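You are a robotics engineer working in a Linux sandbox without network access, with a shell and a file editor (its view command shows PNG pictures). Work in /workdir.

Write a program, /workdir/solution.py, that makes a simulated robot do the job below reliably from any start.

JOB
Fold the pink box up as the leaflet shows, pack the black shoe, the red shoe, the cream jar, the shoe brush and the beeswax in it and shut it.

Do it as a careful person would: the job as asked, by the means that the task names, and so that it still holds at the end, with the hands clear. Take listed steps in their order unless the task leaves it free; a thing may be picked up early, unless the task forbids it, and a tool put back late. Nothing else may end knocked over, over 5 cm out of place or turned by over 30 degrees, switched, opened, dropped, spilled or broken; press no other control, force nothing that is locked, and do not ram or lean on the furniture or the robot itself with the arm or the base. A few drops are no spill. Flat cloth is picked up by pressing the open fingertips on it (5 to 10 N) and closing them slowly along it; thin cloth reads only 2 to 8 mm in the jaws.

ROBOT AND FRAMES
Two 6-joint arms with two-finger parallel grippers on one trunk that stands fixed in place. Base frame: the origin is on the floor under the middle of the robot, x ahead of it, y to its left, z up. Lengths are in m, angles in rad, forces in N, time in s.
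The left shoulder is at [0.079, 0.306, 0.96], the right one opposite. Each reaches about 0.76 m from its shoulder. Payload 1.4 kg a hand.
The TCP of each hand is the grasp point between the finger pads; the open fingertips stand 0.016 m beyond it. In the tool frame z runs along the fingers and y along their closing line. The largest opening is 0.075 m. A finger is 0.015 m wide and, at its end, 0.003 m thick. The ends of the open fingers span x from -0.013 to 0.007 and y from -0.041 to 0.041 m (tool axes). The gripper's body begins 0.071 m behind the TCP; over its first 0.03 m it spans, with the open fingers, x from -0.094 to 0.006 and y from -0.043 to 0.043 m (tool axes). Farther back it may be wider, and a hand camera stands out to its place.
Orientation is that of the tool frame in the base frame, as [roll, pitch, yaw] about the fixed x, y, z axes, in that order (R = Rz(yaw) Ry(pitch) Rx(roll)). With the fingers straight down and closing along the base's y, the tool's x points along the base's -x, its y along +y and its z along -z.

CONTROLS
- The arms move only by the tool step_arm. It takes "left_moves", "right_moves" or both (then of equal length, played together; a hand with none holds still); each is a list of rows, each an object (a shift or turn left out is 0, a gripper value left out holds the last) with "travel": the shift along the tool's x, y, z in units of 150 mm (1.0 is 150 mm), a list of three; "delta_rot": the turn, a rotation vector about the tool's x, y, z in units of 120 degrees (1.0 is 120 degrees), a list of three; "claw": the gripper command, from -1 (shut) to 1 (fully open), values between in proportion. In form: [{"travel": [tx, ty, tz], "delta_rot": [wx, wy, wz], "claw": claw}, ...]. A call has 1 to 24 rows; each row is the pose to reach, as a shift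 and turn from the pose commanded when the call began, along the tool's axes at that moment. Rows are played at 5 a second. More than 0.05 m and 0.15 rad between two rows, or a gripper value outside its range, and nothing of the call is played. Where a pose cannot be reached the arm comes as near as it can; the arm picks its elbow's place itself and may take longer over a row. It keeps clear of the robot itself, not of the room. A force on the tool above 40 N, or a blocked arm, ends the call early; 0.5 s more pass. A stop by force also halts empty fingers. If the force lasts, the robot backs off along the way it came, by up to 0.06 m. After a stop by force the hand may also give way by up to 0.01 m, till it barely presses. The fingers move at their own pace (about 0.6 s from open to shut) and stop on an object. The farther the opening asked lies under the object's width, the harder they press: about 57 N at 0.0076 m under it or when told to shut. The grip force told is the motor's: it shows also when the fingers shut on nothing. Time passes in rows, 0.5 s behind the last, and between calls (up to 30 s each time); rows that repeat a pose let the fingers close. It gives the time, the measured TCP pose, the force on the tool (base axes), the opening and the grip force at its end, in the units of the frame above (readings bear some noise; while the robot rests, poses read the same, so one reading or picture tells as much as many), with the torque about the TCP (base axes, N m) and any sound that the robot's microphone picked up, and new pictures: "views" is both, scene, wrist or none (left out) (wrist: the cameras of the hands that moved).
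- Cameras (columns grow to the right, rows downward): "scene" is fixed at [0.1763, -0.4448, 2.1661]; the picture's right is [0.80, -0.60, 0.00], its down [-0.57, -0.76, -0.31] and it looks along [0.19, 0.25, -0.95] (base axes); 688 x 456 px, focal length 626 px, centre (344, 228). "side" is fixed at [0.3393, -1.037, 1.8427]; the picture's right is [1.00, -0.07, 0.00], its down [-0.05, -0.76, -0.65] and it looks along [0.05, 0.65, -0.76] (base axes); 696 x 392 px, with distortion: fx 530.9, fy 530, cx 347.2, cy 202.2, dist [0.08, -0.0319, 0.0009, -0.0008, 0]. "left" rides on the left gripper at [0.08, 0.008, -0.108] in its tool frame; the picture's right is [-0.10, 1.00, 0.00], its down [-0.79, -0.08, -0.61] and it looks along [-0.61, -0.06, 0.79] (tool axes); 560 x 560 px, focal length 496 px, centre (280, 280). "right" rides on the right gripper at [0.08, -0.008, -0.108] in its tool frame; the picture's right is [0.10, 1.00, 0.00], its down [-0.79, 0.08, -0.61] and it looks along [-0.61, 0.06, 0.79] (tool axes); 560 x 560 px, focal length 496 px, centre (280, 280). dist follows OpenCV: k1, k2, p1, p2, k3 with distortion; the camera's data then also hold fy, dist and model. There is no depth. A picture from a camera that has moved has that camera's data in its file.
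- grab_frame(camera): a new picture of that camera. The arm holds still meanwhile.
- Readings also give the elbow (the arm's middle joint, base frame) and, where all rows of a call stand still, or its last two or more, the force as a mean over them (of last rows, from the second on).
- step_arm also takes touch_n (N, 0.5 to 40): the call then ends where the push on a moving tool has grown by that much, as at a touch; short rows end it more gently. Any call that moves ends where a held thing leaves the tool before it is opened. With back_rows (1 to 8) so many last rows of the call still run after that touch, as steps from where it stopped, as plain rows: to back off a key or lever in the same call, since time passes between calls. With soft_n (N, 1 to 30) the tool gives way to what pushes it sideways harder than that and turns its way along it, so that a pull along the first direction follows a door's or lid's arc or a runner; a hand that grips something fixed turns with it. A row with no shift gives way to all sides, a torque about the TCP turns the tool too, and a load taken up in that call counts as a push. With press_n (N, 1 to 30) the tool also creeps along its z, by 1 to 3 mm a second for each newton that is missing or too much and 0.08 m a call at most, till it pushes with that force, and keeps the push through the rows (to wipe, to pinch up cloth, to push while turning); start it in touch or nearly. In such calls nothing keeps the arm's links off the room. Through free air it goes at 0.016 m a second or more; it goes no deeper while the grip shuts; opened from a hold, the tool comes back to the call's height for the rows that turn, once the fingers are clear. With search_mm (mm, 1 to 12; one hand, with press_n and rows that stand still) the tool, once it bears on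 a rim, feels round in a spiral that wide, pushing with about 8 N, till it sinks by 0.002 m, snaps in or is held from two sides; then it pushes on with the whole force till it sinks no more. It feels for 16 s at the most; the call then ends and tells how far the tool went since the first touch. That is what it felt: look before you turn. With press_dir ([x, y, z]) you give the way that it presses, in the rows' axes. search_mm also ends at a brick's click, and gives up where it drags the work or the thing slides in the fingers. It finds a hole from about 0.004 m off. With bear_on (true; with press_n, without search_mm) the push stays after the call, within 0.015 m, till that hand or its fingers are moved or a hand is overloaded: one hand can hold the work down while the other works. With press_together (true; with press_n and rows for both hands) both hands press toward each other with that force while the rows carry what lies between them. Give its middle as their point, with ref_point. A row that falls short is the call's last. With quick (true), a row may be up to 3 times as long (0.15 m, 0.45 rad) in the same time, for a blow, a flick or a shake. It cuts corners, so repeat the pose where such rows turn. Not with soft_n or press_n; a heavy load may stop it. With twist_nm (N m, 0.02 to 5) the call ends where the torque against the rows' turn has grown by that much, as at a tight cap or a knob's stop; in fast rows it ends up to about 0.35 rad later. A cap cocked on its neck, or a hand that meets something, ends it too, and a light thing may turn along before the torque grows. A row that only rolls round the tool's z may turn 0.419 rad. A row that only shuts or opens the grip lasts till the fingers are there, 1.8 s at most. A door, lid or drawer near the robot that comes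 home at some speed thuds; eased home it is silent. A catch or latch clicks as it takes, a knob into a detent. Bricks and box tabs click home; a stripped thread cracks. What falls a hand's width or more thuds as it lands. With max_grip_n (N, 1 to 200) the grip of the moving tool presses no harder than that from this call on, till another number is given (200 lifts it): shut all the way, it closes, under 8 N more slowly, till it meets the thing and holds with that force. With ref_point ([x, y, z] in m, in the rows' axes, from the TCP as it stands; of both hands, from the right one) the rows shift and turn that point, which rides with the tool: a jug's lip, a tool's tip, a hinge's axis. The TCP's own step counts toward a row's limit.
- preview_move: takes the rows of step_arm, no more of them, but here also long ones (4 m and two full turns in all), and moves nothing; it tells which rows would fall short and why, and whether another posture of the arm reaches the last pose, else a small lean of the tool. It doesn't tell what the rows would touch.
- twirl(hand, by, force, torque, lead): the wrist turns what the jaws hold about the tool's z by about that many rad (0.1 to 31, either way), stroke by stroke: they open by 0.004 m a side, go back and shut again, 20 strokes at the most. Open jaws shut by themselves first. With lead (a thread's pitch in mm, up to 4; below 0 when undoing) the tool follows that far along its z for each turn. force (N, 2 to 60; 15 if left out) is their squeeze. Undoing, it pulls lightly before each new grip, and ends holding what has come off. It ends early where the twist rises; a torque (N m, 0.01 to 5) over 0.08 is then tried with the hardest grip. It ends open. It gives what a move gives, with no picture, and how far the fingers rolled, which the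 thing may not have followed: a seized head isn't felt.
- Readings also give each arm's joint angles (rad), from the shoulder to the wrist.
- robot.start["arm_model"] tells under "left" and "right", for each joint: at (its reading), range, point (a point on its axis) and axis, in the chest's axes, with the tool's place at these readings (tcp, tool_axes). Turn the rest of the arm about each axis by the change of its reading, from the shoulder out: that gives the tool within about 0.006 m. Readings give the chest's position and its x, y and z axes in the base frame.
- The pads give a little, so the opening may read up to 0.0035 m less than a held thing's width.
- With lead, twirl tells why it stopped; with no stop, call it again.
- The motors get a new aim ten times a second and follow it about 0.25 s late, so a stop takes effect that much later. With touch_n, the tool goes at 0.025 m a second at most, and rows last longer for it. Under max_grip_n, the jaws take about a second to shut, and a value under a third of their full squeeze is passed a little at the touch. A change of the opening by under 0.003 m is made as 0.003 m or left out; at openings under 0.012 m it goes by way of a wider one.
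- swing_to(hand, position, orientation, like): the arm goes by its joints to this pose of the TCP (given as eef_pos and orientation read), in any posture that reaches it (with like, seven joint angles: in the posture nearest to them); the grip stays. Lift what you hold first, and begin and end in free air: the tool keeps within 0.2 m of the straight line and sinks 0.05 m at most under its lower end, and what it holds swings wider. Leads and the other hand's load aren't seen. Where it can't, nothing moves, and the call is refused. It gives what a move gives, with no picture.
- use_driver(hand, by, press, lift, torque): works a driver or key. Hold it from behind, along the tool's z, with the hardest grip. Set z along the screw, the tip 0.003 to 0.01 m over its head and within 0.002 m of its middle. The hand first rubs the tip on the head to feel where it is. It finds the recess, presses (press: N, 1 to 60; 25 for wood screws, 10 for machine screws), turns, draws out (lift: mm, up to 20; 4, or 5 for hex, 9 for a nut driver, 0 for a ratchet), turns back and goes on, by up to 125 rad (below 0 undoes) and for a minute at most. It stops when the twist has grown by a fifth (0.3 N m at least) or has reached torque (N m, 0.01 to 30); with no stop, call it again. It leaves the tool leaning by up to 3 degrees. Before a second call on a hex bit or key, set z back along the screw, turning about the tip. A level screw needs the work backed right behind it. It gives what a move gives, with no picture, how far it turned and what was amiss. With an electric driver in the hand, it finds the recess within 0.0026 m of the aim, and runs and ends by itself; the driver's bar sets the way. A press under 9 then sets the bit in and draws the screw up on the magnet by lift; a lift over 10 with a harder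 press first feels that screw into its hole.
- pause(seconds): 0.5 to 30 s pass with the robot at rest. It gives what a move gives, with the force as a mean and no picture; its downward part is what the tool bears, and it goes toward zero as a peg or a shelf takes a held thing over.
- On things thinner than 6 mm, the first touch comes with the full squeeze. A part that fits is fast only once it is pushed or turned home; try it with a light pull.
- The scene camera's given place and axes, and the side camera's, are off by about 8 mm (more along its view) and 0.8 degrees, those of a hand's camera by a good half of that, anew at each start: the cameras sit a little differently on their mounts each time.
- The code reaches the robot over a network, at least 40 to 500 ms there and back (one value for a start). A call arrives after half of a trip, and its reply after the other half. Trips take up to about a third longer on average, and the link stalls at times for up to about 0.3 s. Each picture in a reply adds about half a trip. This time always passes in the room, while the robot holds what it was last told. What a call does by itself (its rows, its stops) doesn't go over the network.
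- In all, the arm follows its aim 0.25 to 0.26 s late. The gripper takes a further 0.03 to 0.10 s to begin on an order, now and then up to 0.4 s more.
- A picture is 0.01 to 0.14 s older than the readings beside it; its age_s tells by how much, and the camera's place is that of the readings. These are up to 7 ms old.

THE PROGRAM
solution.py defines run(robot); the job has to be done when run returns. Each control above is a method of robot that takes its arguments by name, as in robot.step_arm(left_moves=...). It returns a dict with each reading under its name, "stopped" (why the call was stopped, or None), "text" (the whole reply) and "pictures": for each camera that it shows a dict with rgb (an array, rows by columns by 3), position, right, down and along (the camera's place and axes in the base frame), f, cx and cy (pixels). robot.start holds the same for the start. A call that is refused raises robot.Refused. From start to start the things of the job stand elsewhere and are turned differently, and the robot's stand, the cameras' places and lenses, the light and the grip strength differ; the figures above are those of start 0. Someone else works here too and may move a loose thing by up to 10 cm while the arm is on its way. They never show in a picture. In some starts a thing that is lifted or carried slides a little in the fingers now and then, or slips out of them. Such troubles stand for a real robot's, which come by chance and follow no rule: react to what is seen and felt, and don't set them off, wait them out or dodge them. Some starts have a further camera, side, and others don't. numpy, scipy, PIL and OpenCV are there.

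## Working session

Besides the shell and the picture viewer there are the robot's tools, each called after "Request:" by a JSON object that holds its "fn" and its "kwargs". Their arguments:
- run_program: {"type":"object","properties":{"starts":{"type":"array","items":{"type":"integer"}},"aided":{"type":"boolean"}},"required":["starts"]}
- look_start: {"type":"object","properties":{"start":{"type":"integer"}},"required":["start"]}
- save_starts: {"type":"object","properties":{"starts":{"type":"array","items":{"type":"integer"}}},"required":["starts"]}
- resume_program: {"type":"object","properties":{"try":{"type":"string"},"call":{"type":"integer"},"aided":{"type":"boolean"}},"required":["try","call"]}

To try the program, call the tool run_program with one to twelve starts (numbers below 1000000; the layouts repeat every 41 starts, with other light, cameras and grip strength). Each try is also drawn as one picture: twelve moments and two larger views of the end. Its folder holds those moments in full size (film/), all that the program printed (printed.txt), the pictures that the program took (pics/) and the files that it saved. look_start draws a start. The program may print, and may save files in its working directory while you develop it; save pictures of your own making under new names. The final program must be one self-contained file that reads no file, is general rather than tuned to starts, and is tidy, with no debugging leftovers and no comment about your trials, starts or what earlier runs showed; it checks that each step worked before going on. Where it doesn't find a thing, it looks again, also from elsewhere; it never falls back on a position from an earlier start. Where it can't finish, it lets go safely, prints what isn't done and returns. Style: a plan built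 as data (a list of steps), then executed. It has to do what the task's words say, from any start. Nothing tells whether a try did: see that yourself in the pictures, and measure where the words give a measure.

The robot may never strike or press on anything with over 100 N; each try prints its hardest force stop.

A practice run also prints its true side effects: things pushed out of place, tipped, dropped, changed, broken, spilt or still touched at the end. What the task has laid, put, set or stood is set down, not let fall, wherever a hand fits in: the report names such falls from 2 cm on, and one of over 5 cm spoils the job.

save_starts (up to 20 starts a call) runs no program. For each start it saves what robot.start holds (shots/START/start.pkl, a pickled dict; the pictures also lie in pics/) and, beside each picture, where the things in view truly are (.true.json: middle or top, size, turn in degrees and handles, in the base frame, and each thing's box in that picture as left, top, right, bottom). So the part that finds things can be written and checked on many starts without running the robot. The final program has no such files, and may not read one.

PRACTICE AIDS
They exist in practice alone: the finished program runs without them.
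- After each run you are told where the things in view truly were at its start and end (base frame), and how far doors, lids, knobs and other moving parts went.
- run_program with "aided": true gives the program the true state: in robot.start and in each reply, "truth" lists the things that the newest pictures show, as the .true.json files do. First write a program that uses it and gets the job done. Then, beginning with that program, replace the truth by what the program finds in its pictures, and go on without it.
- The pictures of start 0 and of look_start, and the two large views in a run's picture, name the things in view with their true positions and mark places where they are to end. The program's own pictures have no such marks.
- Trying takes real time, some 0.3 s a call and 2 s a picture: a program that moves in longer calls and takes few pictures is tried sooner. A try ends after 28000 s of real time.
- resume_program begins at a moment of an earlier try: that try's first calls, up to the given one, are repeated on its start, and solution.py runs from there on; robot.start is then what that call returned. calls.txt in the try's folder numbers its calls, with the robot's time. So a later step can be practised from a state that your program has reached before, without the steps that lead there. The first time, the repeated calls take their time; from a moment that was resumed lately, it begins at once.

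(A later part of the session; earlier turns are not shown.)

```bash
cd /workdir && cat >> dry.py <<'E'
def load(p):
    d=pickle.load(open(p,'rb')); w.__dict__.update(d['world']); cell.__dict__.update(d['extra']); return d
E
cat > /tmp/a.py <<'E'
exec(open('/workdir/dry.py').read())
load('runs/063_start18/ck_bend_l.pkl')
s,stroke,hold=arrange(*lift_side_options(cell,'right side'))
print(s, stroke.pitch, hold.turn)
stroke.frame=stroke.frame@shift(-6)
for a in (60,70,80):
    A=Sweep(stroke.arm,[stroke.along_arc(a,5,3,8)]).balls[0]; B=Sweep(hold.arm,[hold.at(0,1)]).balls[0]
    for i in (0,1):
        for j in (0,1):
            d=np.linalg.norm(A[i][:,None]-B[j],axis=2)-np.maximum(RADII[:,None]+RADII,10); k=np.unravel_index(d.argmin(),d.shape); print(a,i,j,d.min().round(),k)
E
python3 /tmp/a.py; python3 mont.py last 2 560 'film/*@-2:'; ls runs/063_start18/film
```

```text
21.0 0 [[-0.9  0.3  0.3  0. ]
 [ 0.2  1.  -0.1  0. ]
 [-0.3  0.  -1.   0. ]
 [ 0.   0.   0.   1. ]]
60 0 0 46.0 (np.int64(7), np.int64(8))
60 0 1 60.0 (np.int64(5), np.int64(14))
60 1 0 18.0 (np.int64(6), np.int64(9))
60 1 1 30.0 (np.int64(5), np.int64(14))
70 0 0 40.0 (np.int64(7), np.int64(8))
70 0 1 54.0 (np.int64(13), np.int64(23))
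70 1 0 16.0 (np.int64(6), np.int64(9))
70 1 1 27.0 (np.int64(5), np.int64(14))
80 0 0 34.0 (np.int64(6), np.int64(9))
80 0 1 47.0 (np.int64(13), np.int64(23))
80 1 0 12.0 (np.int64(6), np.int64(9))
80 1 1 24.0 (np.int64(13), np.int64(23))
/workdir/runs/063_start18 2
00_105s.png
01_111s.png
02_120s.png
03_134s.png
04_150s.png
05_159s.png
06_178s.png
07_190s.png
08_205s.png
09_228s.png
10_240s.png
11_257s.png
```

View /workdir/v/a.png

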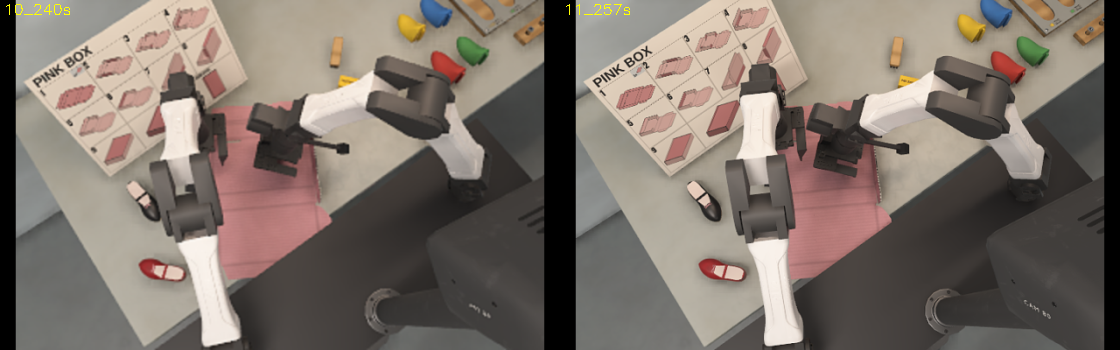

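```bash
cd /workdir && python3 - <<'E'
import re
p='src/f_plan.py'; s=open(p).read()
s=s.replace('''    """The least room between the balls of two arms, pose by pose."""
    distances = np.linalg.norm(these[..., :, None, :] - those[..., None, :, :], axis=-1)
''','''    """The least room between the balls of two arms, pose by pose, each as it stands and as it is commanded."""
    distances = np.linalg.norm(these[:, :, None, :, None] - those[:, None, :, None, :], axis=-1)
''')
open(p,'w').write(s)
p='src/g_fold.py'; s=open(p).read()
s=s.replace("self.along_arc(50, 5, 3, 8), self.along_arc(80, 5, 3, 8)]","self.along_arc(45, 5, 3, 8), self.along_arc(70, 5, 3, 8)]").replace("range(10, 81, 5)], step=3","range(10, 71, 5)], step=3")
open(p,'w').write(s)
E
cat > y4.py <<'E'
def run(robot):
    cell = begin(robot); DEV.strict = True; w = cell.world
    for n in ('right side',):
        lift_side(cell, n); checkpoint(cell, 'lift_'+n[0]); assert DEV.truth['pink box '+n]['now'] > 25; bend_side(cell, n); scene(cell); checkpoint(cell, 'bend_'+n[0])
    for n in ('left front ear', 'right front ear', 'left back ear', 'right back ear'): fold_ear(cell, n); scene(cell); checkpoint(cell, n.replace(' ', ''))
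E
./mk.sh y4.py runs/063_start18/ck_bend_l.pkl; head -40 runs/063_start18/printed.txt
```

```text
call 112
== left side score 18 right {'sense': 1, 'along': 0.0, 'pitch': 20} (array([20.,  0.]), [0.0, -0.0, -1.0])
  down tip [46.4 -1.5] P [-0.1 -0.1 -2.1] g75 BL1
  push tip [38.1 -0.9] P [-10.7   0.   -2. ] g75 BL1
  anch tip [41.3 -1.5] P [-11.1  -0.1  -1.8] g75 BL1
  10 tip [40.4  4.4] P [-11.1   0.2   1.8] g75 SL8 BL1
  14 tip [40.1  7.3] P [-11.1   0.2   2.3] g75 SL12 BL1
  18 tip [39.  11.2] P [-11.   -0.1   2.6] g75 SL17 BL1
  22 tip [38.6 13. ] P [-11.1  -0.    2.3] g75 SL20 BL1
  26 tip [37.4 15.4] P [-11.1   0.    1.6] g75 SL24 BL1
  down tip [46.8 -1.5] P [-0.  -0.1 -2.1] g75 SL7 BL1
  push tip [37.2 -1.1] P [-7.6  0.  -2.1] g75 SL7 BL1
  anch tip [41.2 -1.3] P [-7.9  0.  -1.9] g75 SL7 BL1
  up tip [-1.1 36. ] P [-3.9  0.5  1.3] g75 SL96 BL1
  rel tip [47.5 57.9] P [-0.1  0.1  0.2] g75 SL48 BL1
CHECKPOINT lift_l call 96 t172
== left side score 13 left {'sense': 1, 'along': 0.0, 'pitch': -20, 'radius': 15} None
  astride tip [14.9 13.4] P [-0.1 -0.6  0.5] g40 SL48 BL1
  clamped tip [ 1.4 15.8] P [ 0.3 -0.5 -0.1] g2 SL74 BL1
  over tip [-16.1   9.1] P [ 1.5 -0.3 -2.8] g2 SL143 FL-15 BL-16
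  rel tip [18.4 71.8] P [-0.1  0.1  0.5] g24 SL83 FL-3 BL-4
scene 0.91 [389.7   7.3  59.6] SL86 | 388 5 z742 yaw60 t0 
CHECKPOINT bend_l call 112 t204
== right side score 21 left {'sense': -1, 'along': 0.0, 'pitch': 0} (array([-70.,  -0.]), [0.25, -0.07, -0.97])
  down tip [46.4 -1.5] P [-0.1  0.3 -1.6] g75 SL83 FL-3 FR1 BL-4
  push tip [35.2 -0.9] P [-10.1  -0.1  -2.4] g75 SL83 FL-3 FR1 BL-4
  anch tip [40.7 -0.8] P [-10.7  -0.   -2.2] g75 SL83 FL-3 FR1 BL-4
  10 tip [40.4  3.6] P [-11.1  -0.3   1.9] g75 SL83 SR6 FL-3 FR1 BL-4
  14 tip [40.3  5.9] P [-11.1  -0.5   2.5] g75 SL83 SR9 FL-3 FR1 BL-4
  18 tip [39.6 10. ] P [-11.1  -0.2   2.9] g75 SL83 SR15 FL-3 FR1 BL-4
  22 tip [38.8 11.7] P [-11.1  -0.3   2.5] g75 SL83 SR17 FL-3 FR1 BL-4
  26 tip [38.2 12.9] P [-11.1  -0.4   2.2] g75 SL83 SR19 FL-3 FR1 BL-4
  30 tip [36.5 16.7] P [-11.1  -0.1   1.2] g75 SL83 SR24 FL-3 FR1 BL-4
  down tip [46.1 -1.5] P [-0.1  0.2 -1.9] g75 SL83 SR7 FL-3 FR1 BL-4
  push tip [34.5 -1.3] P [-6.8 -0.1 -2.4] g75 SL83 SR7 FL-3 FR1 BL-4
  anch tip [40.6 -1.3] P [-7.1 -0.1 -2.2] g75 SL83 SR7 FL-3 FR1 BL-4
  !! left hand out of reach, approached as far as the arm can: row 22 (row 22: the arm would meet the other arm; short by 0.004 m and 0.0 rad)
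Traceback (most recent call last):
```

Request:
{"fn": "resume_program", "kwargs": {"try": "063_start18", "call": 112, "aided": true}}

```text
start 18: the program crashed; ended at 279 s after 41 calls; force stops 0; side effects: sample box right side is still touched; picture: runs/064_start18/film.png
truly, at the start (base frame, m): pink box middle [0.369, -0.078, 0.741], turned -2.0 degrees; black shoe middle [0.467, 0.286, 0.755], turned 96.0 degrees; pink box inside top [0.369, -0.077, 0.743], turned -2.0 degrees; red shoe middle [0.308, 0.339, 0.755], turned -48.0 degrees; cream jar middle [0.199, -0.373, 0.755], turned 26.0 degrees; shoe brush middle [0.521, -0.323, 0.753], turned -135.0 degrees; beeswax middle [0.433, -0.295, 0.751], turned -139.0 degrees; pink box inner wall middle [0.363, -0.215, 0.741], turned to 0.0 degrees (shut 90.0, open 0.0); pink box wall top middle [0.364, -0.192, 0.741], turned to -0.0 degrees (shut 90.0, open 0.0); pink box front wall middle [0.365, -0.168, 0.741], turned to -0.0 degrees (shut 90.0, open 0.0); pink box left front ear middle [0.223, -0.164, 0.741], turned to 0.0 degrees (shut 90.0, open 0.0); pink box left side middle [0.227, -0.072, 0.741], turned to 0.0 degrees (shut 90.0, open 0.0); pink box right front ear middle [0.507, -0.175, 0.741], turned to 0.0 degrees (shut 90.0, open 0.0); orange last forepart middle [0.326, -0.445, 0.767], turned -90.0 degrees; pink box right side middle [0.511, -0.084, 0.741], turned to 0.0 degrees (shut 90.0, open 0.0); pink box back wall middle [0.372, 0.011, 0.741], turned to -0.0 degrees (shut 90.0, open 0.0)
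truly, at the end (base frame, m): pink box middle [0.383, -0.004, 0.742], turned 59.0 degrees; black shoe middle [0.467, 0.286, 0.755], turned 96.0 degrees; pink box inside top [0.382, -0.004, 0.743], turned 59.0 degrees; red shoe middle [0.308, 0.339, 0.755], turned -48.0 degrees; cream jar middle [0.199, -0.373, 0.755], turned 26.0 degrees; shoe brush middle [0.521, -0.323, 0.753], turned -135.0 degrees; beeswax middle [0.433, -0.295, 0.751], turned -139.0 degrees; pink box right side middle [0.452, 0.109, 0.76], turned to 57.4 degrees (shut 90.0, open 0.0); pink box right front ear middle [0.53, 0.062, 0.76], turned to 0.6 degrees (shut 90.0, open 0.0); pink box right back ear middle [0.375, 0.155, 0.76], turned to 0.3 degrees (shut 90.0, open 0.0); pink box front wall middle [0.46, -0.051, 0.742], turned to 0.1 degrees (shut 90.0, open 0.0); pink box back wall middle [0.307, 0.042, 0.742], turned to -0.0 degrees (shut 90.0, open 0.0); pink box right lid wing middle [0.3, 0.2, 0.743], turned to 0.2 degrees (shut 90.0, open 0.0); pink box wall top middle [0.481, -0.063, 0.742], turned to -0.1 degrees (shut 90.0, open 0.0); pink box inner wall middle [0.501, -0.075, 0.742], turned to 0.2 degrees (shut 90.0, open 0.0); leaflet middle [0.679, 0.121, 0.873], turned -87.0 degrees
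truly, parts that move: pink box inner wall turns from 90 (shut) to 0 (open) degrees: 0 at the start, 0 to 0.2 on the way, 0.2 at the end; pink box wall top turns from 90 (shut) to 0 (open) degrees: -0 at the start, -0.1 to -0 on the way, -0.1 at the end; pink box front wall turns from 90 (shut) to 0 (open) degrees: -0 at the start, -0 to 0.1 on the way, 0.1 at the end; pink box left front ear turns from 90 (shut) to 0 (open) degrees: 0 at the start, -15.3 to 0 on the way, -2.8 at the end; pink box left side turns from 90 (shut) to 0 (open) degrees: 0 at the start, 0 to 143.1 on the way, 83.1 at the end; pink box right front ear turns from 90 (shut) to 0 (open) degrees: 0 at the start, 0 to 0.6 on the way, 0.6 at the end; pink box right side turns from 90 (shut) to 0 (open) degrees: 0 at the start, 0 to 86.3 on the way, 57.4 at the end; pink box back wall turns from 90 (shut) to 0 (open) degrees: -0 at the start, -0 to 0.2 on the way, -0 at the end
70.,  -0.]), [0.25, -0.07, -0.97])
  down tip [45.2 -1.5] P [-0.2  0.5 -1.6] g75 SL83 FL-3 FR1 BL-4
  push tip [35.2 -1.1] P [-10.3  -0.1  -2.4] g75 SL83 FL-3 FR1 BL-4
  anch tip [40.6 -1. ] P [-10.5  -0.   -2.2] g75 SL83 FL-3 FR1 BL-4
  10 tip [40.5  3.4] P [-11.   -0.1   2.1] g75 SL83 SR6 FL-3 FR1 BL-4
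  14 tip [39.9  7.1] P [-10.9  -0.4   2.1] g75 SL83 SR11 FL-3 FR1 BL-4
  18 tip [39.3  9.7] P [-10.9  -0.4   2.8] g75 SL83 SR15 FL-3 FR1 BL-4
  22 tip [38.3 13.2] P [-11.   -0.3   1.9] g75 SL83 SR20 FL-3 FR1 BL-4
  26 tip [36.2 17.1] P [-10.7  -0.1   0.8] g75 SL83 SR26 FL-3 FR1 BL-4
  down tip [46.3 -1.5] P [-0.  0. -2.] g75 SL83 SR8 FL-3 FR1 BL-4
  push tip [34.4 -1.1] P [-7.1 -0.  -2.4] g75 SL83 SR8 FL-3 FR1 BL-4
  anch tip [40.6 -1.2] P [-7.5 -0.2 -2.4] g75 SL83 SR8 FL-3 FR1 BL-4
  up tip [ 4.9 35. ] P [-4.7 -0.2 -0.5] g75 SL83 SR86 FL-3 FR1 BL-4
  rel tip [48.2 56.7] P [-0.3 -0.4  0.6] g75 SL83 SR43 FL-3 FR1 BL-4
CHECKPOINT lift_r call 148 t271
== right side score 16 left {'sense': -1, 'along': 0.0, 'pitch': -10, 'radius': 15} None
  astride tip [15.8 13.2] P [-0.1 -0.  -0.2] g40 SR43 FR1
  !! stopped in row 4 (left hand): the held thing left the tool; the commanded pose is now the measured one
Traceback (most recent call last):
  File "solution.py", line 1231, in run
    lift_side(cell, n); checkpoint(cell, 'lift_'+n[0]); assert DEV.truth['pink box '+n]['now'] > 25; bend_side(cell, n); scene(cell); checkpoint(cell, 'bend_'+n[0])
                                                                                                     ~~~~~~~~~^^^^^^^^^
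  File "solution.py", line 1010, in bend_side
    arm.move(*[clamp.around(75, 8, outer) for outer in (24, 16, 8)], *[clamp.around(75, half, half) for half in (4, 0, 0, 0)])
    ~~~~~~~~^^^^^^^^^^^^^^^^^^^^^^^^^^^^^^^^^^^^^^^^^^^^^^^^^^^^^^^^^^^^^^^^^^^^^^^^^^^^^^^^^^^^^^^^^^^^^^^^^^^^^^^^^^^^^^^^^^
  File "solution.py", line 394, in move
    return self.cell.play({self: self.rows(poses, step, turn)}, **options)
           ~~~~~~~~~~~~~~^^^^^^^^^^^^^^^^^^^^^^^^^^^^^^^^^^^^^^^^^^^^^^^^^
  File "solution.py", line 1218, in _devplay
    if not ok and getattr(DEV, 'strict', False): raise Stuck('stopped')
                                                 ^^^^^^^^^^^^^^^^^^^^^^
<run_path>.Stuck: stopped
```

```bash
cd /workdir && python3 - <<'E'
p='src/c_arm.py'; s=open(p).read()
old=s[s.index('    def play(self, rows, **options):'):s.index('    def look(self, camera):')]
new='''    def play(self, rows, holding=False, **options):
        """Play rows for one arm or both; False if they were cut short. A slip ends them only while holding."""
        while any(rows.values()):
            count = min(max(len(way) for way in rows.values()), 24)
            now = {arm: (way + way[-1:] * count)[:count] for arm, way in rows.items() if way}
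            reply = self.call("step_arm", **{f"{arm.hand}_moves": arm.encode(way) for arm, way in now.items()}, **options)
            if reply["stopped"] and "left the tool" in reply["stopped"] and not holding:
                done = int(re.search(r"stopped in row (\\d+)", reply["text"])[1])
                ahead = {arm: now[arm][done - 1][0] if arm in now else arm.goal for arm in self.arms.values()}
                for arm in self.arms.values():
                    arm.resume()
                rows = {arm: arm.rows([pose], 20, 6) + rows.get(arm, [])[done:] for arm, pose in ahead.items()}
            elif reply["stopped"] or "out of reach" in reply["text"]:
                for arm in self.arms.values():
                    arm.resume()
                return False
            else:
                rows = {arm: way[count:] for arm, way in rows.items()}
        return True

'''
s=s.replace(old,new)
s=s.replace('''        self.goal = Pose(np.eye(4), self.goal.gap)
        self.goal.tool = self.tool()
''','''        self.goal = Pose(np.eye(4), self.goal.gap)
        self.goal.tool = self.tool()
''')
open(p,'w').write(s)
p='src/a_geom.py'; s=open(p).read()
s=s.replace('import cv2\n','import re\n\nimport cv2\n',1)
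open(p,'w').write(s)
E
cat > y4.py <<'E'
def run(robot):
    cell = begin(robot); DEV.strict = True; w = cell.world
    n = 'right side'; bend_side(cell, n); scene(cell); checkpoint(cell, 'bend_'+n[0])
    for n in ('left front ear', 'right front ear', 'left back ear', 'right back ear'): fold_ear(cell, n); scene(cell); checkpoint(cell, n.replace(' ', ''))
E
./mk.sh y4.py runs/064_start18/ck_lift_r.pkl
```

```text
call 148
```

Request:
{"fn": "resume_program", "kwargs": {"try": "064_start18", "call": 148, "aided": true}}

```text
start 18: the program ran to its end; ended at 475 s after 91 calls; force stops 0; side effects: none; picture: runs/065_start18/film.png
truly, at the start (base frame, m): pink box middle [0.369, -0.078, 0.741], turned -2.0 degrees; black shoe middle [0.467, 0.286, 0.755], turned 96.0 degrees; pink box inside top [0.369, -0.077, 0.743], turned -2.0 degrees; red shoe middle [0.308, 0.339, 0.755], turned -48.0 degrees; cream jar middle [0.199, -0.373, 0.755], turned 26.0 degrees; shoe brush middle [0.521, -0.323, 0.753], turned -135.0 degrees; beeswax middle [0.433, -0.295, 0.751], turned -139.0 degrees; pink box inner wall middle [0.363, -0.215, 0.741], turned to 0.0 degrees (shut 90.0, open 0.0); pink box wall top middle [0.364, -0.192, 0.741], turned to -0.0 degrees (shut 90.0, open 0.0); pink box front wall middle [0.365, -0.168, 0.741], turned to -0.0 degrees (shut 90.0, open 0.0); pink box left front ear middle [0.223, -0.164, 0.741], turned to 0.0 degrees (shut 90.0, open 0.0); pink box left side middle [0.227, -0.072, 0.741], turned to 0.0 degrees (shut 90.0, open 0.0); pink box right front ear middle [0.507, -0.175, 0.741], turned to 0.0 degrees (shut 90.0, open 0.0); orange last forepart middle [0.326, -0.445, 0.767], turned -90.0 degrees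; pink box right side middle [0.511, -0.084, 0.741], turned to 0.0 degrees (shut 90.0, open 0.0); pink box back wall middle [0.372, 0.011, 0.741], turned to -0.0 degrees (shut 90.0, open 0.0)
truly, at the end (base frame, m): pink box middle [0.395, 0.02, 0.742], turned 52.0 degrees; black shoe middle [0.467, 0.286, 0.755], turned 96.0 degrees; pink box inside top [0.394, 0.022, 0.743], turned 52.0 degrees; red shoe middle [0.308, 0.339, 0.755], turned -48.0 degrees; cream jar middle [0.199, -0.373, 0.755], turned 26.0 degrees; shoe brush middle [0.521, -0.323, 0.753], turned -135.0 degrees; beeswax middle [0.433, -0.295, 0.751], turned -139.0 degrees; red last forepart middle [0.327, -0.53, 0.767], turned -90.0 degrees; green last forepart middle [0.326, -0.615, 0.767], turned -90.0 degrees; orange last forepart middle [0.326, -0.445, 0.767], turned -90.0 degrees; yellow last forepart middle [0.471, -0.53, 0.767], turned -90.0 degrees; blue last forepart middle [0.471, -0.615, 0.767], turned -90.0 degrees; pink box right lid wing middle [0.336, 0.233, 0.742], turned to 0.1 degrees (shut 90.0, open 0.0)
truly, parts that move: pink box inner wall turns from 90 (shut) to 0 (open) degrees: 0 at the start, 0 to 1.2 on the way, 1.2 at the end; pink box wall top turns from 90 (shut) to 0 (open) degrees: -0 at the start, -0.1 to 0.4 on the way, -0 at the end; pink box front wall turns from 90 (shut) to 0 (open) degrees: -0 at the start, -1 to 0.6 on the way, 0.6 at the end; pink box left front ear turns from 90 (shut) to 0 (open) degrees: 0 at the start, -2.9 to 15.6 on the way, 1.5 at the end; pink box left side turns from 90 (shut) to 0 (open) degrees: 0 at the start, 0 to 105.2 on the way, 83.1 at the end; pink box right front ear turns from 90 (shut) to 0 (open) degrees: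 0 at the start, -12.6 to 14 on the way, -0.9 at the end; pink box right side turns from 90 (shut) to 0 (open) degrees: 0 at the start, 0 to 141.9 on the way, 82.3 at the end; pink box back wall turns from 90 (shut) to 0 (open) degrees: -0 at the start, -2.2 to 0.3 on the way, -0 at the end
== right side score 16 left {'sense': -1, 'along': 0.0, 'pitch': -10, 'radius': 15} None
  astride tip [15.8 13.3] P [-0.1  0.1 -0.2] g40 SR43 FR1
  clamped tip [-2.6 20.1] P [ 1.   0.3 -1.6] g2 SR73 FR1
  over tip [-20.6  12.6] P [ 3.7 -0.7 -4.4] g2 SR142 FR-13 BR-13
  rel tip [19.5 72.2] P [-0.2 -0.1  0.5] g24 SR82 FR-1 BR-1
scene 0.89 [394.6   9.2  59.5] SL86 SR86 | 394 8 z742 yaw60 t0 
CHECKPOINT bend_r call 160 t298
== left front ear score 22 right {} (array([50.,  0.]), [-0.0, -0.0, -1.0])
  over miss [-13.3 -13.9  -5.7] P [-0.6  1.3  0.9] g0 SL93 SR82 FL4 FR-1 BR-1 IW1
  rel miss [ 1.4 -0.5 -1.4] P [ 0.2 -0.   0.3] g0 SL83 SR82 FL2 FR-1 BR-1 IW1
scene 0.84 [391.8  26.5  54. ] SL86 SR86 FL80 | 389 28 z741 yaw54 t0 
CHECKPOINT leftfrontear call 177 t339
== right front ear score 20 left {} (array([-50.,   0.]), [0.0, 0.0, -1.0])
  over miss [33.  11.   8.7] P [-4.  -0.1  0.8] g0 SL83 SR99 FL2 FR14 BL-4 IW1
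  rel miss [-0.1  0.9  0.8] P [ 0.2 -0.  -0.4] g0 SL83 SR82 FL2 FR-1 BL-4
scene 0.82 [390.4  29.7  54.1] SL86 SR86 FL80 FR80 | 389 28 z741 yaw54 t0 
CHECKPOINT rightfrontear call 199 t385
== left back ear score 22 right {} (array([50., -0.]), [-0.0, -0.0, -1.0])
  over miss [-15.3 -14.3  -2.4] P [ 1.5 -0.4 -0.5] g0 SL102 SR82 FR-1 BL2 BR-1
  rel miss [ 1.3 -1.1 -1.9] P [-0.3 -0.1  1.2] g0 SL83 SR82 FR-1 BR-1
scene 0.79 [392.6  29.9  54.5] SL86 SR86 FL80 FR80 BL80 | 391 28 z741 yaw55 t0 
CHECKPOINT leftbackear call 219 t430
== right back ear score 22 left {} (array([-50.,   0.]), [0.0, 0.0, -1.0])
  over miss [-1.2 22.1  3.7] P [ 1.  -3.6 -1.6] g0 SL83 SR98 FL1 BR14 FW1
  rel miss [ 0.7 -0.   0.8] P [-0.2 -0.2 -0.3] g0 SL83 SR82 FL2 BR2 FW1
scene 0.69 [396.2  24.9  52.4] SL86 SR86 FL80 FR80 BL79 BR80 | 395 20 z742 yaw52 t0 
CHECKPOINT rightbackear call 239 t474
```

```bash
cd /workdir && python3 - <<'E'
p='src/g_fold.py'; s=open(p).read()
old=s[s.index('class EarStroke:'):]
new='''class EarStroke:
    """The shut fingertips push an ear round its upright crease, low down so that the side wall stays upright."""

    HEIGHT, FORCE = 11.0, 1.8
    TIP_SECTION = [(x, y, 0) for x in (-FINGER_END, FINGER_END) for y in (-2.7, 2.7)]
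    UPPER_SECTION = [(x, y, -30) for x in (-29, FINGER_END) for y in (-8, 8)]

    def __init__(self, arm, box, name, turn):
        self.arm, self.frame, self.turn = arm, box, turn
        self.inward = np.array([-np.sign(CREASE[name][0, 3]), 0, 0])
        self.start = CREASE[name][:3, 0]
        self.hinge = np.array([-121.5 * self.inward[0], CREASE[name][1, 3], self.HEIGHT])
        self.radius = 40.0 if "front" in name else 35.0

    def normal(self, angle):
        return self.inward * cos(angle) - self.start * sin(angle)

    def lead(self, angle):
        """How far the fingertips are ahead of the fingers at the height of the ear's top."""
        tip, upper = (apply(self.turn, section) @ self.normal(angle) for section in (self.TIP_SECTION, self.UPPER_SECTION))
        return tip.max() - upper.max()

    def at(self, angle, pushing=True, lift=0.0):
        normal = self.normal(angle)
        back = (apply(self.turn, self.TIP_SECTION) @ normal).max() + CARD / 2
        tip = self.hinge + self.normal(angle - 90) * self.radius - normal * back + (0, 0, lift)
        return Pose(self.frame @ shift(*tip) @ self.turn @ shift(z=-TIP), 0.0,
                    self.frame[:3, :3] @ normal * self.FORCE * pushing)

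    def outline(self):
        return [self.at(-20, False, 55), self.at(-20, False), self.at(40), self.at(100), self.at(150), self.at(65, False, 55)]


def ear_options(cell, name):
    world, outward = cell.world, np.sign(CREASE[name][0, 3])
    strokes = [(EarStroke(arm, world.box(), name, rz(toward) @ ry(lean) @ rz(roll) @ DOWN), lean / 5)
               for arm in cell.arms.values() for roll in range(0, 360, 30)
               for toward in (90 - 90 * outward + turn for turn in (-50, -25, 0, 25, 50)) for lean in (8, 16)]
    return ([(stroke, stroke.outline(), cost) for stroke, cost in strokes if min(map(stroke.lead, (10, 35, 55))) > 0.5],
            holds(cell, [(-outward * x, 0) for x in (50, 75)], (-45, 0, 45, 90), (0, 0, -12)),
            raised(world, name, PANELS[name][0]))


def fold_ear(cell, name):
    score, stroke, hold = arrange(*ear_options(cell, name))
    note(name, score, stroke, hold)
    arm = stroke.arm
    take_places(cell, stroke, stroke.at(-20, False, 55), hold)
    arm.move(stroke.at(-20, False, 55), stroke.at(-20, False, 55), stroke.at(-20, False, 20))
    arm.settle(1.5)
    arm.move(stroke.at(-20, False), *[stroke.at(angle) for angle in range(0, 46, 15)], step=6)
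    show("45", stroke)
    arm.move(*[stroke.at(angle) for angle in range(60, 151, 15)], step=6)
    cell.call("pause", seconds=2)
    show("over", stroke)
    arm.move(*[stroke.at(angle, False) for angle in range(140, 64, -15)], stroke.at(65, False, 55), step=10)
    show("rel", stroke)
    leave_places(cell, stroke, hold)
    cell.world.set_angle(name, 85, 8)


'''
open(p,'w').write(s.replace(old,new))
E
cat > /tmp/a.py <<'E'
exec(open('/workdir/dry.py').read())
load('runs/065_start18/ck_bend_r.pkl')
for n in ('left front ear', 'right front ear', 'left back ear', 'right back ear'):
    t=time.time(); o=ear_options(cell,n); s,k,h=arrange(*o); print(n,len(o[0]),s,k and (k.arm.hand,k.turn[:3,2],k.turn[:3,0]),time.time()-t)
E
python3 /tmp/a.py
cat > y4.py <<'E'
def run(robot):
    cell = begin(robot); DEV.strict = True; w = cell.world
    for n in ('left front ear', 'right front ear', 'left back ear', 'right back ear'): fold_ear(cell, n); scene(cell); checkpoint(cell, n.replace(' ', '')); assert DEV.truth['pink box '+n]['now'] > 50
E
./mk.sh y4.py runs/065_start18/ck_bend_r.pkl
```

```text
left front ear 32 18.8 ('right', array([ 0.2,  0.2, -1. ]), array([0.6, 0.7, 0.3])) 0.5405774116516113
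right front ear 32 -inf None 0.573763370513916
left back ear 32 -29.023587153682396 ('left', array([ 0.2, -0.2, -1. ]), array([ 0.8,  0.6, -0. ])) 0.5787272453308105
right back ear 32 20.4 ('left', array([-0.1, -0.1, -1. ]), array([-0.9, -0.3,  0.1])) 0.6462934017181396
call 160
```

```bash
cd /workdir && cat > y4.py <<'E'
def fold_ear2(cell, name):
    ways, hs, ob = ear_options(cell, name)
    if arrange(ways, hs, ob)[0] < 8:
        strokes = [(EarStroke(arm, cell.world.box(), name, rz(toward) @ ry(lean) @ rz(roll) @ DOWN), lean / 5) for arm in cell.arms.values() for roll in range(0, 360, 30) for toward in range(0, 360, 45) for lean in (0, 8, 16) if lean or not toward]
        ways = [(s, s.outline(), c - 2*min(0, s.lead(20))) for s, c in strokes if s.lead(20) > -9 and s.lead(50) > -15]
    score, stroke, hold = arrange(ways, hs, ob)
    note(name, score, stroke, hold); print([round(stroke.lead(a), 1) for a in (10, 35, 55, 100, 150)])
    arm = stroke.arm
    take_places(cell, stroke, stroke.at(-20, False, 55), hold)
    arm.move(stroke.at(-20, False, 55), stroke.at(-20, False, 55), stroke.at(-20, False, 20))
    arm.settle(1.5)
    arm.move(stroke.at(-20, False), stroke.at(0), step=6)
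    for a in (15, 30, 45, 60, 90, 120, 150):
        arm.move(stroke.at(a-7), stroke.at(a), step=6, views='wrist' if a in (15, 60) else 'none'); show(a, stroke)
    arm.move(*[stroke.at(angle, False) for angle in range(140, 64, -15)], stroke.at(65, False, 55), step=10)
    show("rel", stroke)
    leave_places(cell, stroke, hold)
    cell.world.set_angle(name, 85, 8)
def run(robot):
    cell = begin(robot); DEV.strict = True; w = cell.world
    for n in ('left front ear', 'right back ear', 'right front ear', 'left back ear'): fold_ear2(cell, n); scene(cell); checkpoint(cell, n.replace(' ', ''))
E
./mk.sh y4.py runs/065_start18/ck_bend_r.pkl
```

```text
call 160
```

Request:
{"fn": "resume_program", "kwargs": {"try": "065_start18", "call": 160, "aided": true}}

```text
start 18: the program ran to its end; ended at 470 s after 90 calls; force stops 0; side effects: none; picture: runs/066_start18/film.png
truly, at the start (base frame, m): pink box middle [0.369, -0.078, 0.741], turned -2.0 degrees; black shoe middle [0.467, 0.286, 0.755], turned 96.0 degrees; pink box inside top [0.369, -0.077, 0.743], turned -2.0 degrees; red shoe middle [0.308, 0.339, 0.755], turned -48.0 degrees; cream jar middle [0.199, -0.373, 0.755], turned 26.0 degrees; shoe brush middle [0.521, -0.323, 0.753], turned -135.0 degrees; beeswax middle [0.433, -0.295, 0.751], turned -139.0 degrees; pink box inner wall middle [0.363, -0.215, 0.741], turned to 0.0 degrees (shut 90.0, open 0.0); pink box wall top middle [0.364, -0.192, 0.741], turned to -0.0 degrees (shut 90.0, open 0.0); pink box front wall middle [0.365, -0.168, 0.741], turned to -0.0 degrees (shut 90.0, open 0.0); pink box left front ear middle [0.223, -0.164, 0.741], turned to 0.0 degrees (shut 90.0, open 0.0); pink box left side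 middle [0.227, -0.072, 0.741], turned to 0.0 degrees (shut 90.0, open 0.0); pink box right front ear middle [0.507, -0.175, 0.741], turned to 0.0 degrees (shut 90.0, open 0.0); orange last forepart middle [0.326, -0.445, 0.767], turned -90.0 degrees; pink box right side middle [0.511, -0.084, 0.741], turned to 0.0 degrees (shut 90.0, open 0.0); pink box back wall middle [0.372, 0.011, 0.741], turned to -0.0 degrees (shut 90.0, open 0.0)
truly, at the end (base frame, m): pink box middle [0.393, 0.017, 0.742], turned 63.0 degrees; black shoe middle [0.467, 0.286, 0.755], turned 96.0 degrees; pink box inside top [0.391, 0.018, 0.743], turned 63.0 degrees; red shoe middle [0.308, 0.339, 0.755], turned -48.0 degrees; cream jar middle [0.199, -0.373, 0.755], turned 26.0 degrees; shoe brush middle [0.521, -0.323, 0.753], turned -135.0 degrees; beeswax middle [0.433, -0.295, 0.751], turned -139.0 degrees; red last forepart middle [0.327, -0.53, 0.767], turned -90.0 degrees; green last forepart middle [0.326, -0.615, 0.767], turned -90.0 degrees; orange last forepart middle [0.326, -0.445, 0.767], turned -90.0 degrees; yellow last forepart middle [0.471, -0.53, 0.767], turned -90.0 degrees; blue last forepart middle [0.471, -0.615, 0.767], turned -90.0 degrees; pink box right lid wing middle [0.296, 0.216, 0.742], turned to 0.1 degrees (shut 90.0, open 0.0)
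truly, parts that move: pink box inner wall turns from 90 (shut) to 0 (open) degrees: 0 at the start, 0 to 0.2 on the way, 0.1 at the end; pink box wall top turns from 90 (shut) to 0 (open) degrees: -0 at the start, -0.1 to -0 on the way, -0.1 at the end; pink box front wall turns from 90 (shut) to 0 (open) degrees: -0 at the start, -0 to 0.2 on the way, 0 at the end; pink box left front ear turns from 90 (shut) to 0 (open) degrees: 0 at the start, -2.8 to 141.7 on the way, 76.8 at the end; pink box left side turns from 90 (shut) to 0 (open) degrees: 0 at the start, 0 to 92.3 on the way, 83.3 at the end; pink box right front ear turns from 90 (shut) to 0 (open) degrees: 0 at the start, -12.6 to 74.3 on the way, 39.4 at the end; pink box right side turns from 90 (shut) to 0 (open) degrees: 0 at the start, 0 to 141.9 on the way, 80.6 at the end; pink box back wall turns from 90 (shut) to 0 (open) degrees: -0 at the start, -0 to 0.2 on the way, 0 at the end
 -4.6  1.2] P [-0.5 -0.5  0.3] g0 SL70 SR84 FL77 BL-4 BR27
  30 miss [ 1.2 -4.2  1.9] P [-0.2 -0.9  0. ] g0 SL70 SR84 FL77 BL-4 BR41
  45 miss [ 4.1 -4.8  3.5] P [ 0.3 -1.3 -0.8] g0 SL70 SR82 FL77 BL-4 BR58
  60 miss [ 6.4 -4.3  3.4] P [ 0.3 -0.8 -0.3] g0 SL70 SR82 FL77 BL-4 BR73
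  90 miss [ 9.8 -3.5  3.2] P [ 0.3 -0.6  0.3] g0 SL70 SR83 FL77 BL-4 BR106
  120 miss [-4.8  4.9  3.4] P [ 2.6 -2.  -3.5] g0 SL70 SR83 FL77 BL-4 BR110
  150 miss [-13.9  12.4  -1.6] P [ 3.2 -2.1 -2.8] g0 SL70 SR65 FL77 BL-4 BR116
  rel miss [-0.5  1.5 -0.4] P [ 0.  -0.  -0.1] g0 SL70 SR72 FL77 BL-4 BR63
scene 0.56 [396.    8.   59.3] SL86 SR86 FL84 BR85 | 395 7 z741 yaw59 t0 
CHECKPOINT rightbackear call 203 t380
== right front ear score 14 left {'radius': 40.0} (array([-50.,   0.]), [0.0, 0.0, -1.0])
[np.float64(2.4), np.float64(-2.6), np.float64(-6.4), np.float64(-20.5), np.float64(-30.5)]
  15 miss [-5.  -2.7 -3.5] P [-0.8 -0.3  0.6] g0 SL70 SR90 FL77 FR23 BL-4
  30 miss [-4.8  0.1 -4.1] P [-1.6  0.1  0.8] g0 SL70 SR93 FL77 FR40 BL-4
  45 miss [-0.7  1.9 -3.6] P [-1.3 -0.3  0.2] g0 SL70 SR93 FL77 FR55 BL-4
  60 miss [ 4.9  3.3 -2.4] P [-2.5 -0.4  0.8] g0 SL70 SR92 FL77 FR64 BL-3
  90 miss [21.7  1.3  3.4] P [-4.6  1.3  1.2] g0 SL70 SR92 FL77 FR65 BL-3
  120 miss [29.2 -0.2  8.3] P [-4.8  1.6  0.9] g0 SL70 SR92 FL77 FR69 BL-3
  150 miss [33.6 -6.4 12.1] P [-4.9  3.2  1.4] g0 SL70 SR89 FL77 FR74 BL-3
  rel miss [-0.8  3.2 -6.5] P [-0.2  0.2  1.4] g0 SL70 SR81 FL77 FR39 BL-3
scene 0.69 [391.3  15.4  62.5] SL86 SR86 FL83 FR85 BR85 | 389 14 z741 yaw63 t0 
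CHECKPOINT rightfrontear call 228 t427
== left back ear score 18 right {'radius': 35.0} (array([50.,  0.]), [-0.0, -0.0, -1.0])
[np.float64(-0.8), np.float64(-3.9), np.float64(-12.0), np.float64(-23.9), np.float64(-25.8)]
  15 miss [6.8 4.7 2.4] P [0.3 0.9 0.1] g0 SL91 SR81 FR39 BL25 BR63
  30 miss [ 2.1 -1.3  1.6] P [ 1.2  2.  -2.1] g0 SL92 SR81 FR39 BL29 BR63
  45 miss [-3.7 -6.9  0.9] P [ 2.   3.  -3.9] g0 SL92 SR81 FR39 BL28 BR63
  60 miss [-10.8 -10.4   0.3] P [ 2.8  2.9 -4.5] g0 SL92 SR81 FR39 BL28 BR63
  90 miss [-27.4 -13.5  -0.9] P [ 4.8  1.9 -4.5] g0 SL92 SR81 FR39 BL26 BR63
  120 miss [-35.6 -15.5  -3.4] P [ 5.3  0.2 -2.8] g0 SL92 SR81 FR39 BL25 BR63
  150 miss [-33.4 -16.4  -5. ] P [ 4.   0.3 -2.2] g0 SL92 SR81 FR39 BL12 BR63
  rel miss [ 0.5 -2.5 -1.7] P [-0.6  0.2  1. ] g0 SL83 SR81 FR39 BL11 BR63
scene 0.82 [393.8  19.4  62.4] SL86 SR85 FL84 FR85 BL85 BR84 | 393 17 z742 yaw63 t0 
CHECKPOINT leftbackear call 250 t469
```

```bash
cd /workdir && cut -c1-150 $(ls -d runs/* | tail -1)/printed.txt | head -34
```

```text
== left front ear score 19 right {'radius': 40.0} (array([50.,  0.]), [0.0, 0.0, -1.0])
[np.float64(2.9), np.float64(6.6), np.float64(7.8), np.float64(1.3), np.float64(-10.4)]
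  15 miss [1.3 4.7 3.6] P [ 0.   0.7 -0.3] g0 SL83 SR82 FL23 FR-1 BR-1
  30 miss [-0.7  5.8  3. ] P [ 0.2  0.7 -0.3] g0 SL83 SR82 FL40 FR-1 BR-1
  45 miss [-2.9  4.5  2.1] P [-0.4  0.5  0.1] g0 SL83 SR82 FL54 FR-1 BR-1
  60 miss [-4.5  3.9  1.8] P [-0.4  0.6 -0.2] g0 SL83 SR82 FL69 FR-1 BR-1
  90 miss [-8.2  2.3 -1.6] P [-0.4  0.1  0.6] g0 SL83 SR82 FL102 FR-1 BR-1
  120 miss [-9.5 -0.9 -1.7] P [-0.5 -0.   0.1] g0 SL81 SR82 FL135 FR-1 BR-1
  150 miss [ 3.3 -2.2 -0.3] P [-2.1 -0.2 -0.2] g0 SL66 SR82 FL142 FR-1 BL-4 BR-1
  rel miss [-1.  -1.5 -1.5] P [0.1 0.1 0.3] g0 SL70 SR82 FL77 FR-1 BR-1
scene 0.73 [395.9  10.2  59.5] SL86 SR86 FL84 | 394 8 z741 yaw60 t0 
CHECKPOINT leftfrontear call 182 t341
== right back ear score 20 left {'radius': 35.0} (array([-50.,  -0.]), [-0.0, -0.0, -1.0])
[np.float64(2.3), np.float64(2.7), np.float64(1.1), np.float64(-2.5), np.float64(-19.3)]
  15 miss [ 0.4 -4.6  1.2] P [-0.5 -0.5  0.3] g0 SL70 SR84 FL77 BL-4 BR27
  30 miss [ 1.2 -4.2  1.9] P [-0.2 -0.9  0. ] g0 SL70 SR84 FL77 BL-4 BR41
  45 miss [ 4.1 -4.8  3.5] P [ 0.3 -1.3 -0.8] g0 SL70 SR82 FL77 BL-4 BR58
  60 miss [ 6.4 -4.3  3.4] P [ 0.3 -0.8 -0.3] g0 SL70 SR82 FL77 BL-4 BR73
  90 miss [ 9.8 -3.5  3.2] P [ 0.3 -0.6  0.3] g0 SL70 SR83 FL77 BL-4 BR106
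  120 miss [-4.8  4.9  3.4] P [ 2.6 -2.  -3.5] g0 SL70 SR83 FL77 BL-4 BR110
  150 miss [-13.9  12.4  -1.6] P [ 3.2 -2.1 -2.8] g0 SL70 SR65 FL77 BL-4 BR116
  rel miss [-0.5  1.5 -0.4] P [ 0.  -0.  -0.1] g0 SL70 SR72 FL77 BL-4 BR63
scene 0.56 [396.    8.   59.3] SL86 SR86 FL84 BR85 | 395 7 z741 yaw59 t0 
CHECKPOINT rightbackear call 203 t380
== right front ear score 14 left {'radius': 40.0} (array([-50.,   0.]), [0.0, 0.0, -1.0])
[np.float64(2.4), np.float64(-2.6), np.float64(-6.4), np.float64(-20.5), np.float64(-30.5)]
  15 miss [-5.  -2.7 -3.5] P [-0.8 -0.3  0.6] g0 SL70 SR90 FL77 FR23 BL-4
  30 miss [-4.8  0.1 -4.1] P [-1.6  0.1  0.8] g0 SL70 SR93 FL77 FR40 BL-4
  45 miss [-0.7  1.9 -3.6] P [-1.3 -0.3  0.2] g0 SL70 SR93 FL77 FR55 BL-4
  60 miss [ 4.9  3.3 -2.4] P [-2.5 -0.4  0.8] g0 SL70 SR92 FL77 FR64 BL-3
  90 miss [21.7  1.3  3.4] P [-4.6  1.3  1.2] g0 SL70 SR92 FL77 FR65 BL-3
  120 miss [29.2 -0.2  8.3] P [-4.8  1.6  0.9] g0 SL70 SR92 FL77 FR69 BL-3
  150 miss [33.6 -6.4 12.1] P [-4.9  3.2  1.4] g0 SL70 SR89 FL77 FR74 BL-3
  rel miss [-0.8  3.2 -6.5] P [-0.2  0.2  1.4] g0 SL70 SR81 FL77 FR39 BL-3
```

```bash
cd /workdir
python3 - <<'E'
p='src/g_fold.py'; s=open(p).read()
old=s[s.index('class EarStroke:'):]
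new='''class Twist:
    """The jaws take a flap whose crease stands upright from above, and roll to fold it."""

    MOST = 140.0

    def __init__(self, arm, frame, sense, radius, height, ahead):
        self.arm, self.frame, self.radius, self.height, self.ahead = arm, frame, radius, height, ahead
        down = np.array([0, -np.sign(frame[2, 1]), 0])
        self.turn = pose_of(np.c_[(sense, 0, 0), np.cross(down, (sense, 0, 0)), down], (0, 0, 0))

    def at(self, angle, gap=0.0, lift=0.0):
        """The tool on the flap at an angle; it does not roll back farther than it starts ahead of the flap."""
        spot = apply(ry(-angle), (self.radius, 0, 0))
        turn = ry(-max(angle, self.ahead)) @ self.turn
        return Pose(self.frame @ shift(*spot) @ turn @ shift(z=-TIP - self.height - lift), gap)

    def astride(self, lift=0.0):
        return self.at(0, 20 + 0.55 * self.ahead, lift)

    def outline(self):
        return [self.astride(45), self.astride(), self.at(self.ahead), self.at(95), self.at(self.MOST), self.at(80, 20, 45)]


def ear_options(cell, name):
    world, outward = cell.world, np.sign(CREASE[name][0, 3])
    frame = crease_frame(world, name)
    twists = [Twist(arm, frame, sense, 30, 1, ahead) for arm in cell.arms.values() for sense in (1, -1) for ahead in (0, 25, 50)]
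    return ([(twist, twist.outline(), twist.ahead / 12) for twist in twists],
            holds(cell, [(-outward * x, y) for x, y in ((65, 0), (80, 175), (0, 200), (70, -125))], (-45, 0, 45, 90), (0, 0, -8)),
            raised(world, name, PANELS[name][0]))


def fold_ear(cell, name):
    score, twist, hold = arrange(*ear_options(cell, name))
    note(name, score, twist, hold)
    arm, wide = twist.arm, twist.astride().gap
    take_places(cell, twist, twist.astride(45), hold)
    arm.move(twist.astride(45), twist.astride(45), twist.astride(25))
    arm.settle(1.5)
    arm.move(twist.astride(), *[twist.at(twist.ahead * share, wide * (1 - share)) for share in (0.25, 0.5, 0.75, 1, 1, 1)], step=10)
    show("clamped", twist)
    arm.move(*[twist.at(angle) for angle in np.linspace(twist.ahead, twist.MOST, 12)], turn=7)
    cell.call("pause", seconds=2)
    show("over", twist)
    arm.move(*[twist.at(angle) for angle in range(130, 79, -10)], *[twist.at(80, 20)] * 2, twist.at(80, 20, 45), turn=7)
    show("rel", twist)
    leave_places(cell, twist, hold)
    cell.world.set_angle(name, 77, 8)


'''
open(p,'w').write(s.replace(old,new))
E
cat > /tmp/a.py <<'E'
exec(open('/workdir/dry.py').read())
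load('runs/065_start18/ck_bend_r.pkl')
E=('left front ear', 'right front ear', 'left back ear', 'right back ear')
for P in [tuple(w.state[:3])]+[(x,0,yaw) for yaw in (0,30,60,90,-90) for x in (360,400)]:
    w.state[:3]=P; out=[]; t=time.time()
    for n in E:
        s,k,h=arrange(*ear_options(cell,n)); out.append('%4.0f %s'%(s,k and k.arm.hand[0]+str(k.ahead)))
    print(np.array(P),out,round(time.time()-t,1))
E
python3 /tmp/a.py
```

```text
[394.6   9.2  59.5] ['  22 r0', '-inf None', '  -2 r50', '-inf None'] 2.7
[360   0   0] ['  12 r50', '  11 r0', '  17 l50', '   0 l0'] 3.1
[400   0   0] ['  20 r25', '-inf None', '  22 r0', '-inf None'] 3.0
[360   0  30] ['  22 r0', '-inf None', '-inf None', '  21 l0'] 2.9
[400   0  30] ['  22 r0', '-inf None', '  18 r50', '  22 l0'] 3.0
[360   0  60] ['  20 r0', '-inf None', '-inf None', '-inf None'] 2.6
[400   0  60] ['  22 r0', '-inf None', '   4 r50', '-inf None'] 2.9
[360   0  90] ['  16 r0', '  18 l0', ' -63 l0', ' -65 r0'] 2.6
[400   0  90] ['  11 r0', '  12 l0', '  16 r50', '  17 l50'] 2.7
[360   0 -90] [' -67 r25', ' -62 l0', '  19 l0', '  15 r0'] 2.6
[400   0 -90] ['  16 l50', '  16 r50', '  14 l0', '  12 r0'] 2.4
```

```bash
cd /workdir && cat >> src/h_move.py <<'E'
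def carry_options(cell, goal):
    world = cell.world
    boxes = glide(world.box(), goal, 4)
    options = []
    for name in ("left side", "right side"):
        clamps = [Clamp(arm, crease_frame(world, name), sense, pitch, 23) for arm in cell.arms.values()
                  for sense in (1, -1) for pitch in (-30, -15, 0, 15, 30)]
        for clamp in clamps:
            options.append((clamp, [clamp.carried(boxes[0], box, 14, back) for box in boxes for back in (45, 0)], abs(clamp.pitch) / 8))
    return options, None, ()


def carry(cell, goal):
    world = cell.world
    score, clamp, _ = arrange(*carry_options(cell, goal))
    note("carry", score, clamp)
    arm = clamp.arm
    take_places(cell, clamp, clamp.around(84, 14, 14, 45))
    start = world.box()
    arm.move(clamp.around(84, 14, 14, 30))
    arm.settle(1.5)
    arm.move(clamp.around(84, 14, 14), *[clamp.around(84)] * 4)
    show("clamped", clamp)
    arm.move(*[clamp.carried(start, box) for box in glide(start, goal, 12)[1:]], step=12, turn=4)
    arm.settle(1.5)
    show("there", clamp)
    arm.move(*[clamp.carried(start, goal, 14)] * 3, clamp.carried(start, goal, 14, 45))
    leave_places(cell, clamp)
    world.state[world.BOX] = *goal[:2, 3], bearing(*goal[:2, 0])
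    world.doubt_box(8, 3)
    return world.see_box(cell.look("scene"), None, (8, 5, 4, 3, 2, 2))


E
python3 - <<'E'
p='/workdir/src/g_fold.py'; s=open(p).read()
s=s.replace('''                       90 - angle, inner + outer, (0, -press))

''','''                       90 - angle, inner + outer, (0, -press))

    def carried(self, start, box, half=0.0, back=0.0):
        """The tool on an upright wall when the box has gone from its start to another place."""
        pose = self.around(84, half, half, back)
        return Pose(box @ inverse(start) @ pose.tool, pose.gap)

''')
open(p,'w').write(s)
E
cat > /tmp/a.py <<'E'
exec(open('/workdir/dry.py').read())
load('runs/065_start18/ck_bend_r.pkl')
s,k,h=arrange(*carry_options(cell,shift(400,0,TABLE)@rz(90))); print(s,k.arm.hand,k.pitch,k.frame[:3,3])
E
python3 /tmp/a.py
cat > y4.py <<'E'
def run(robot):
    cell = begin(robot); DEV.strict = True; w = cell.world
    carry(cell, shift(400,0,TABLE)@rz(90)); scene(cell); checkpoint(cell, 'carried')
    for n in ('left front ear', 'right front ear', 'left back ear', 'right back ear'): fold_ear(cell, n); scene(cell); checkpoint(cell, n.replace(' ', '')); assert DEV.truth['pink box '+n]['now'] > 50
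E
./mk.sh y4.py runs/065_start18/ck_bend_r.pkl
```

```text
22.0 right 0 [334.5 -96.4 741.5]
call 160
```

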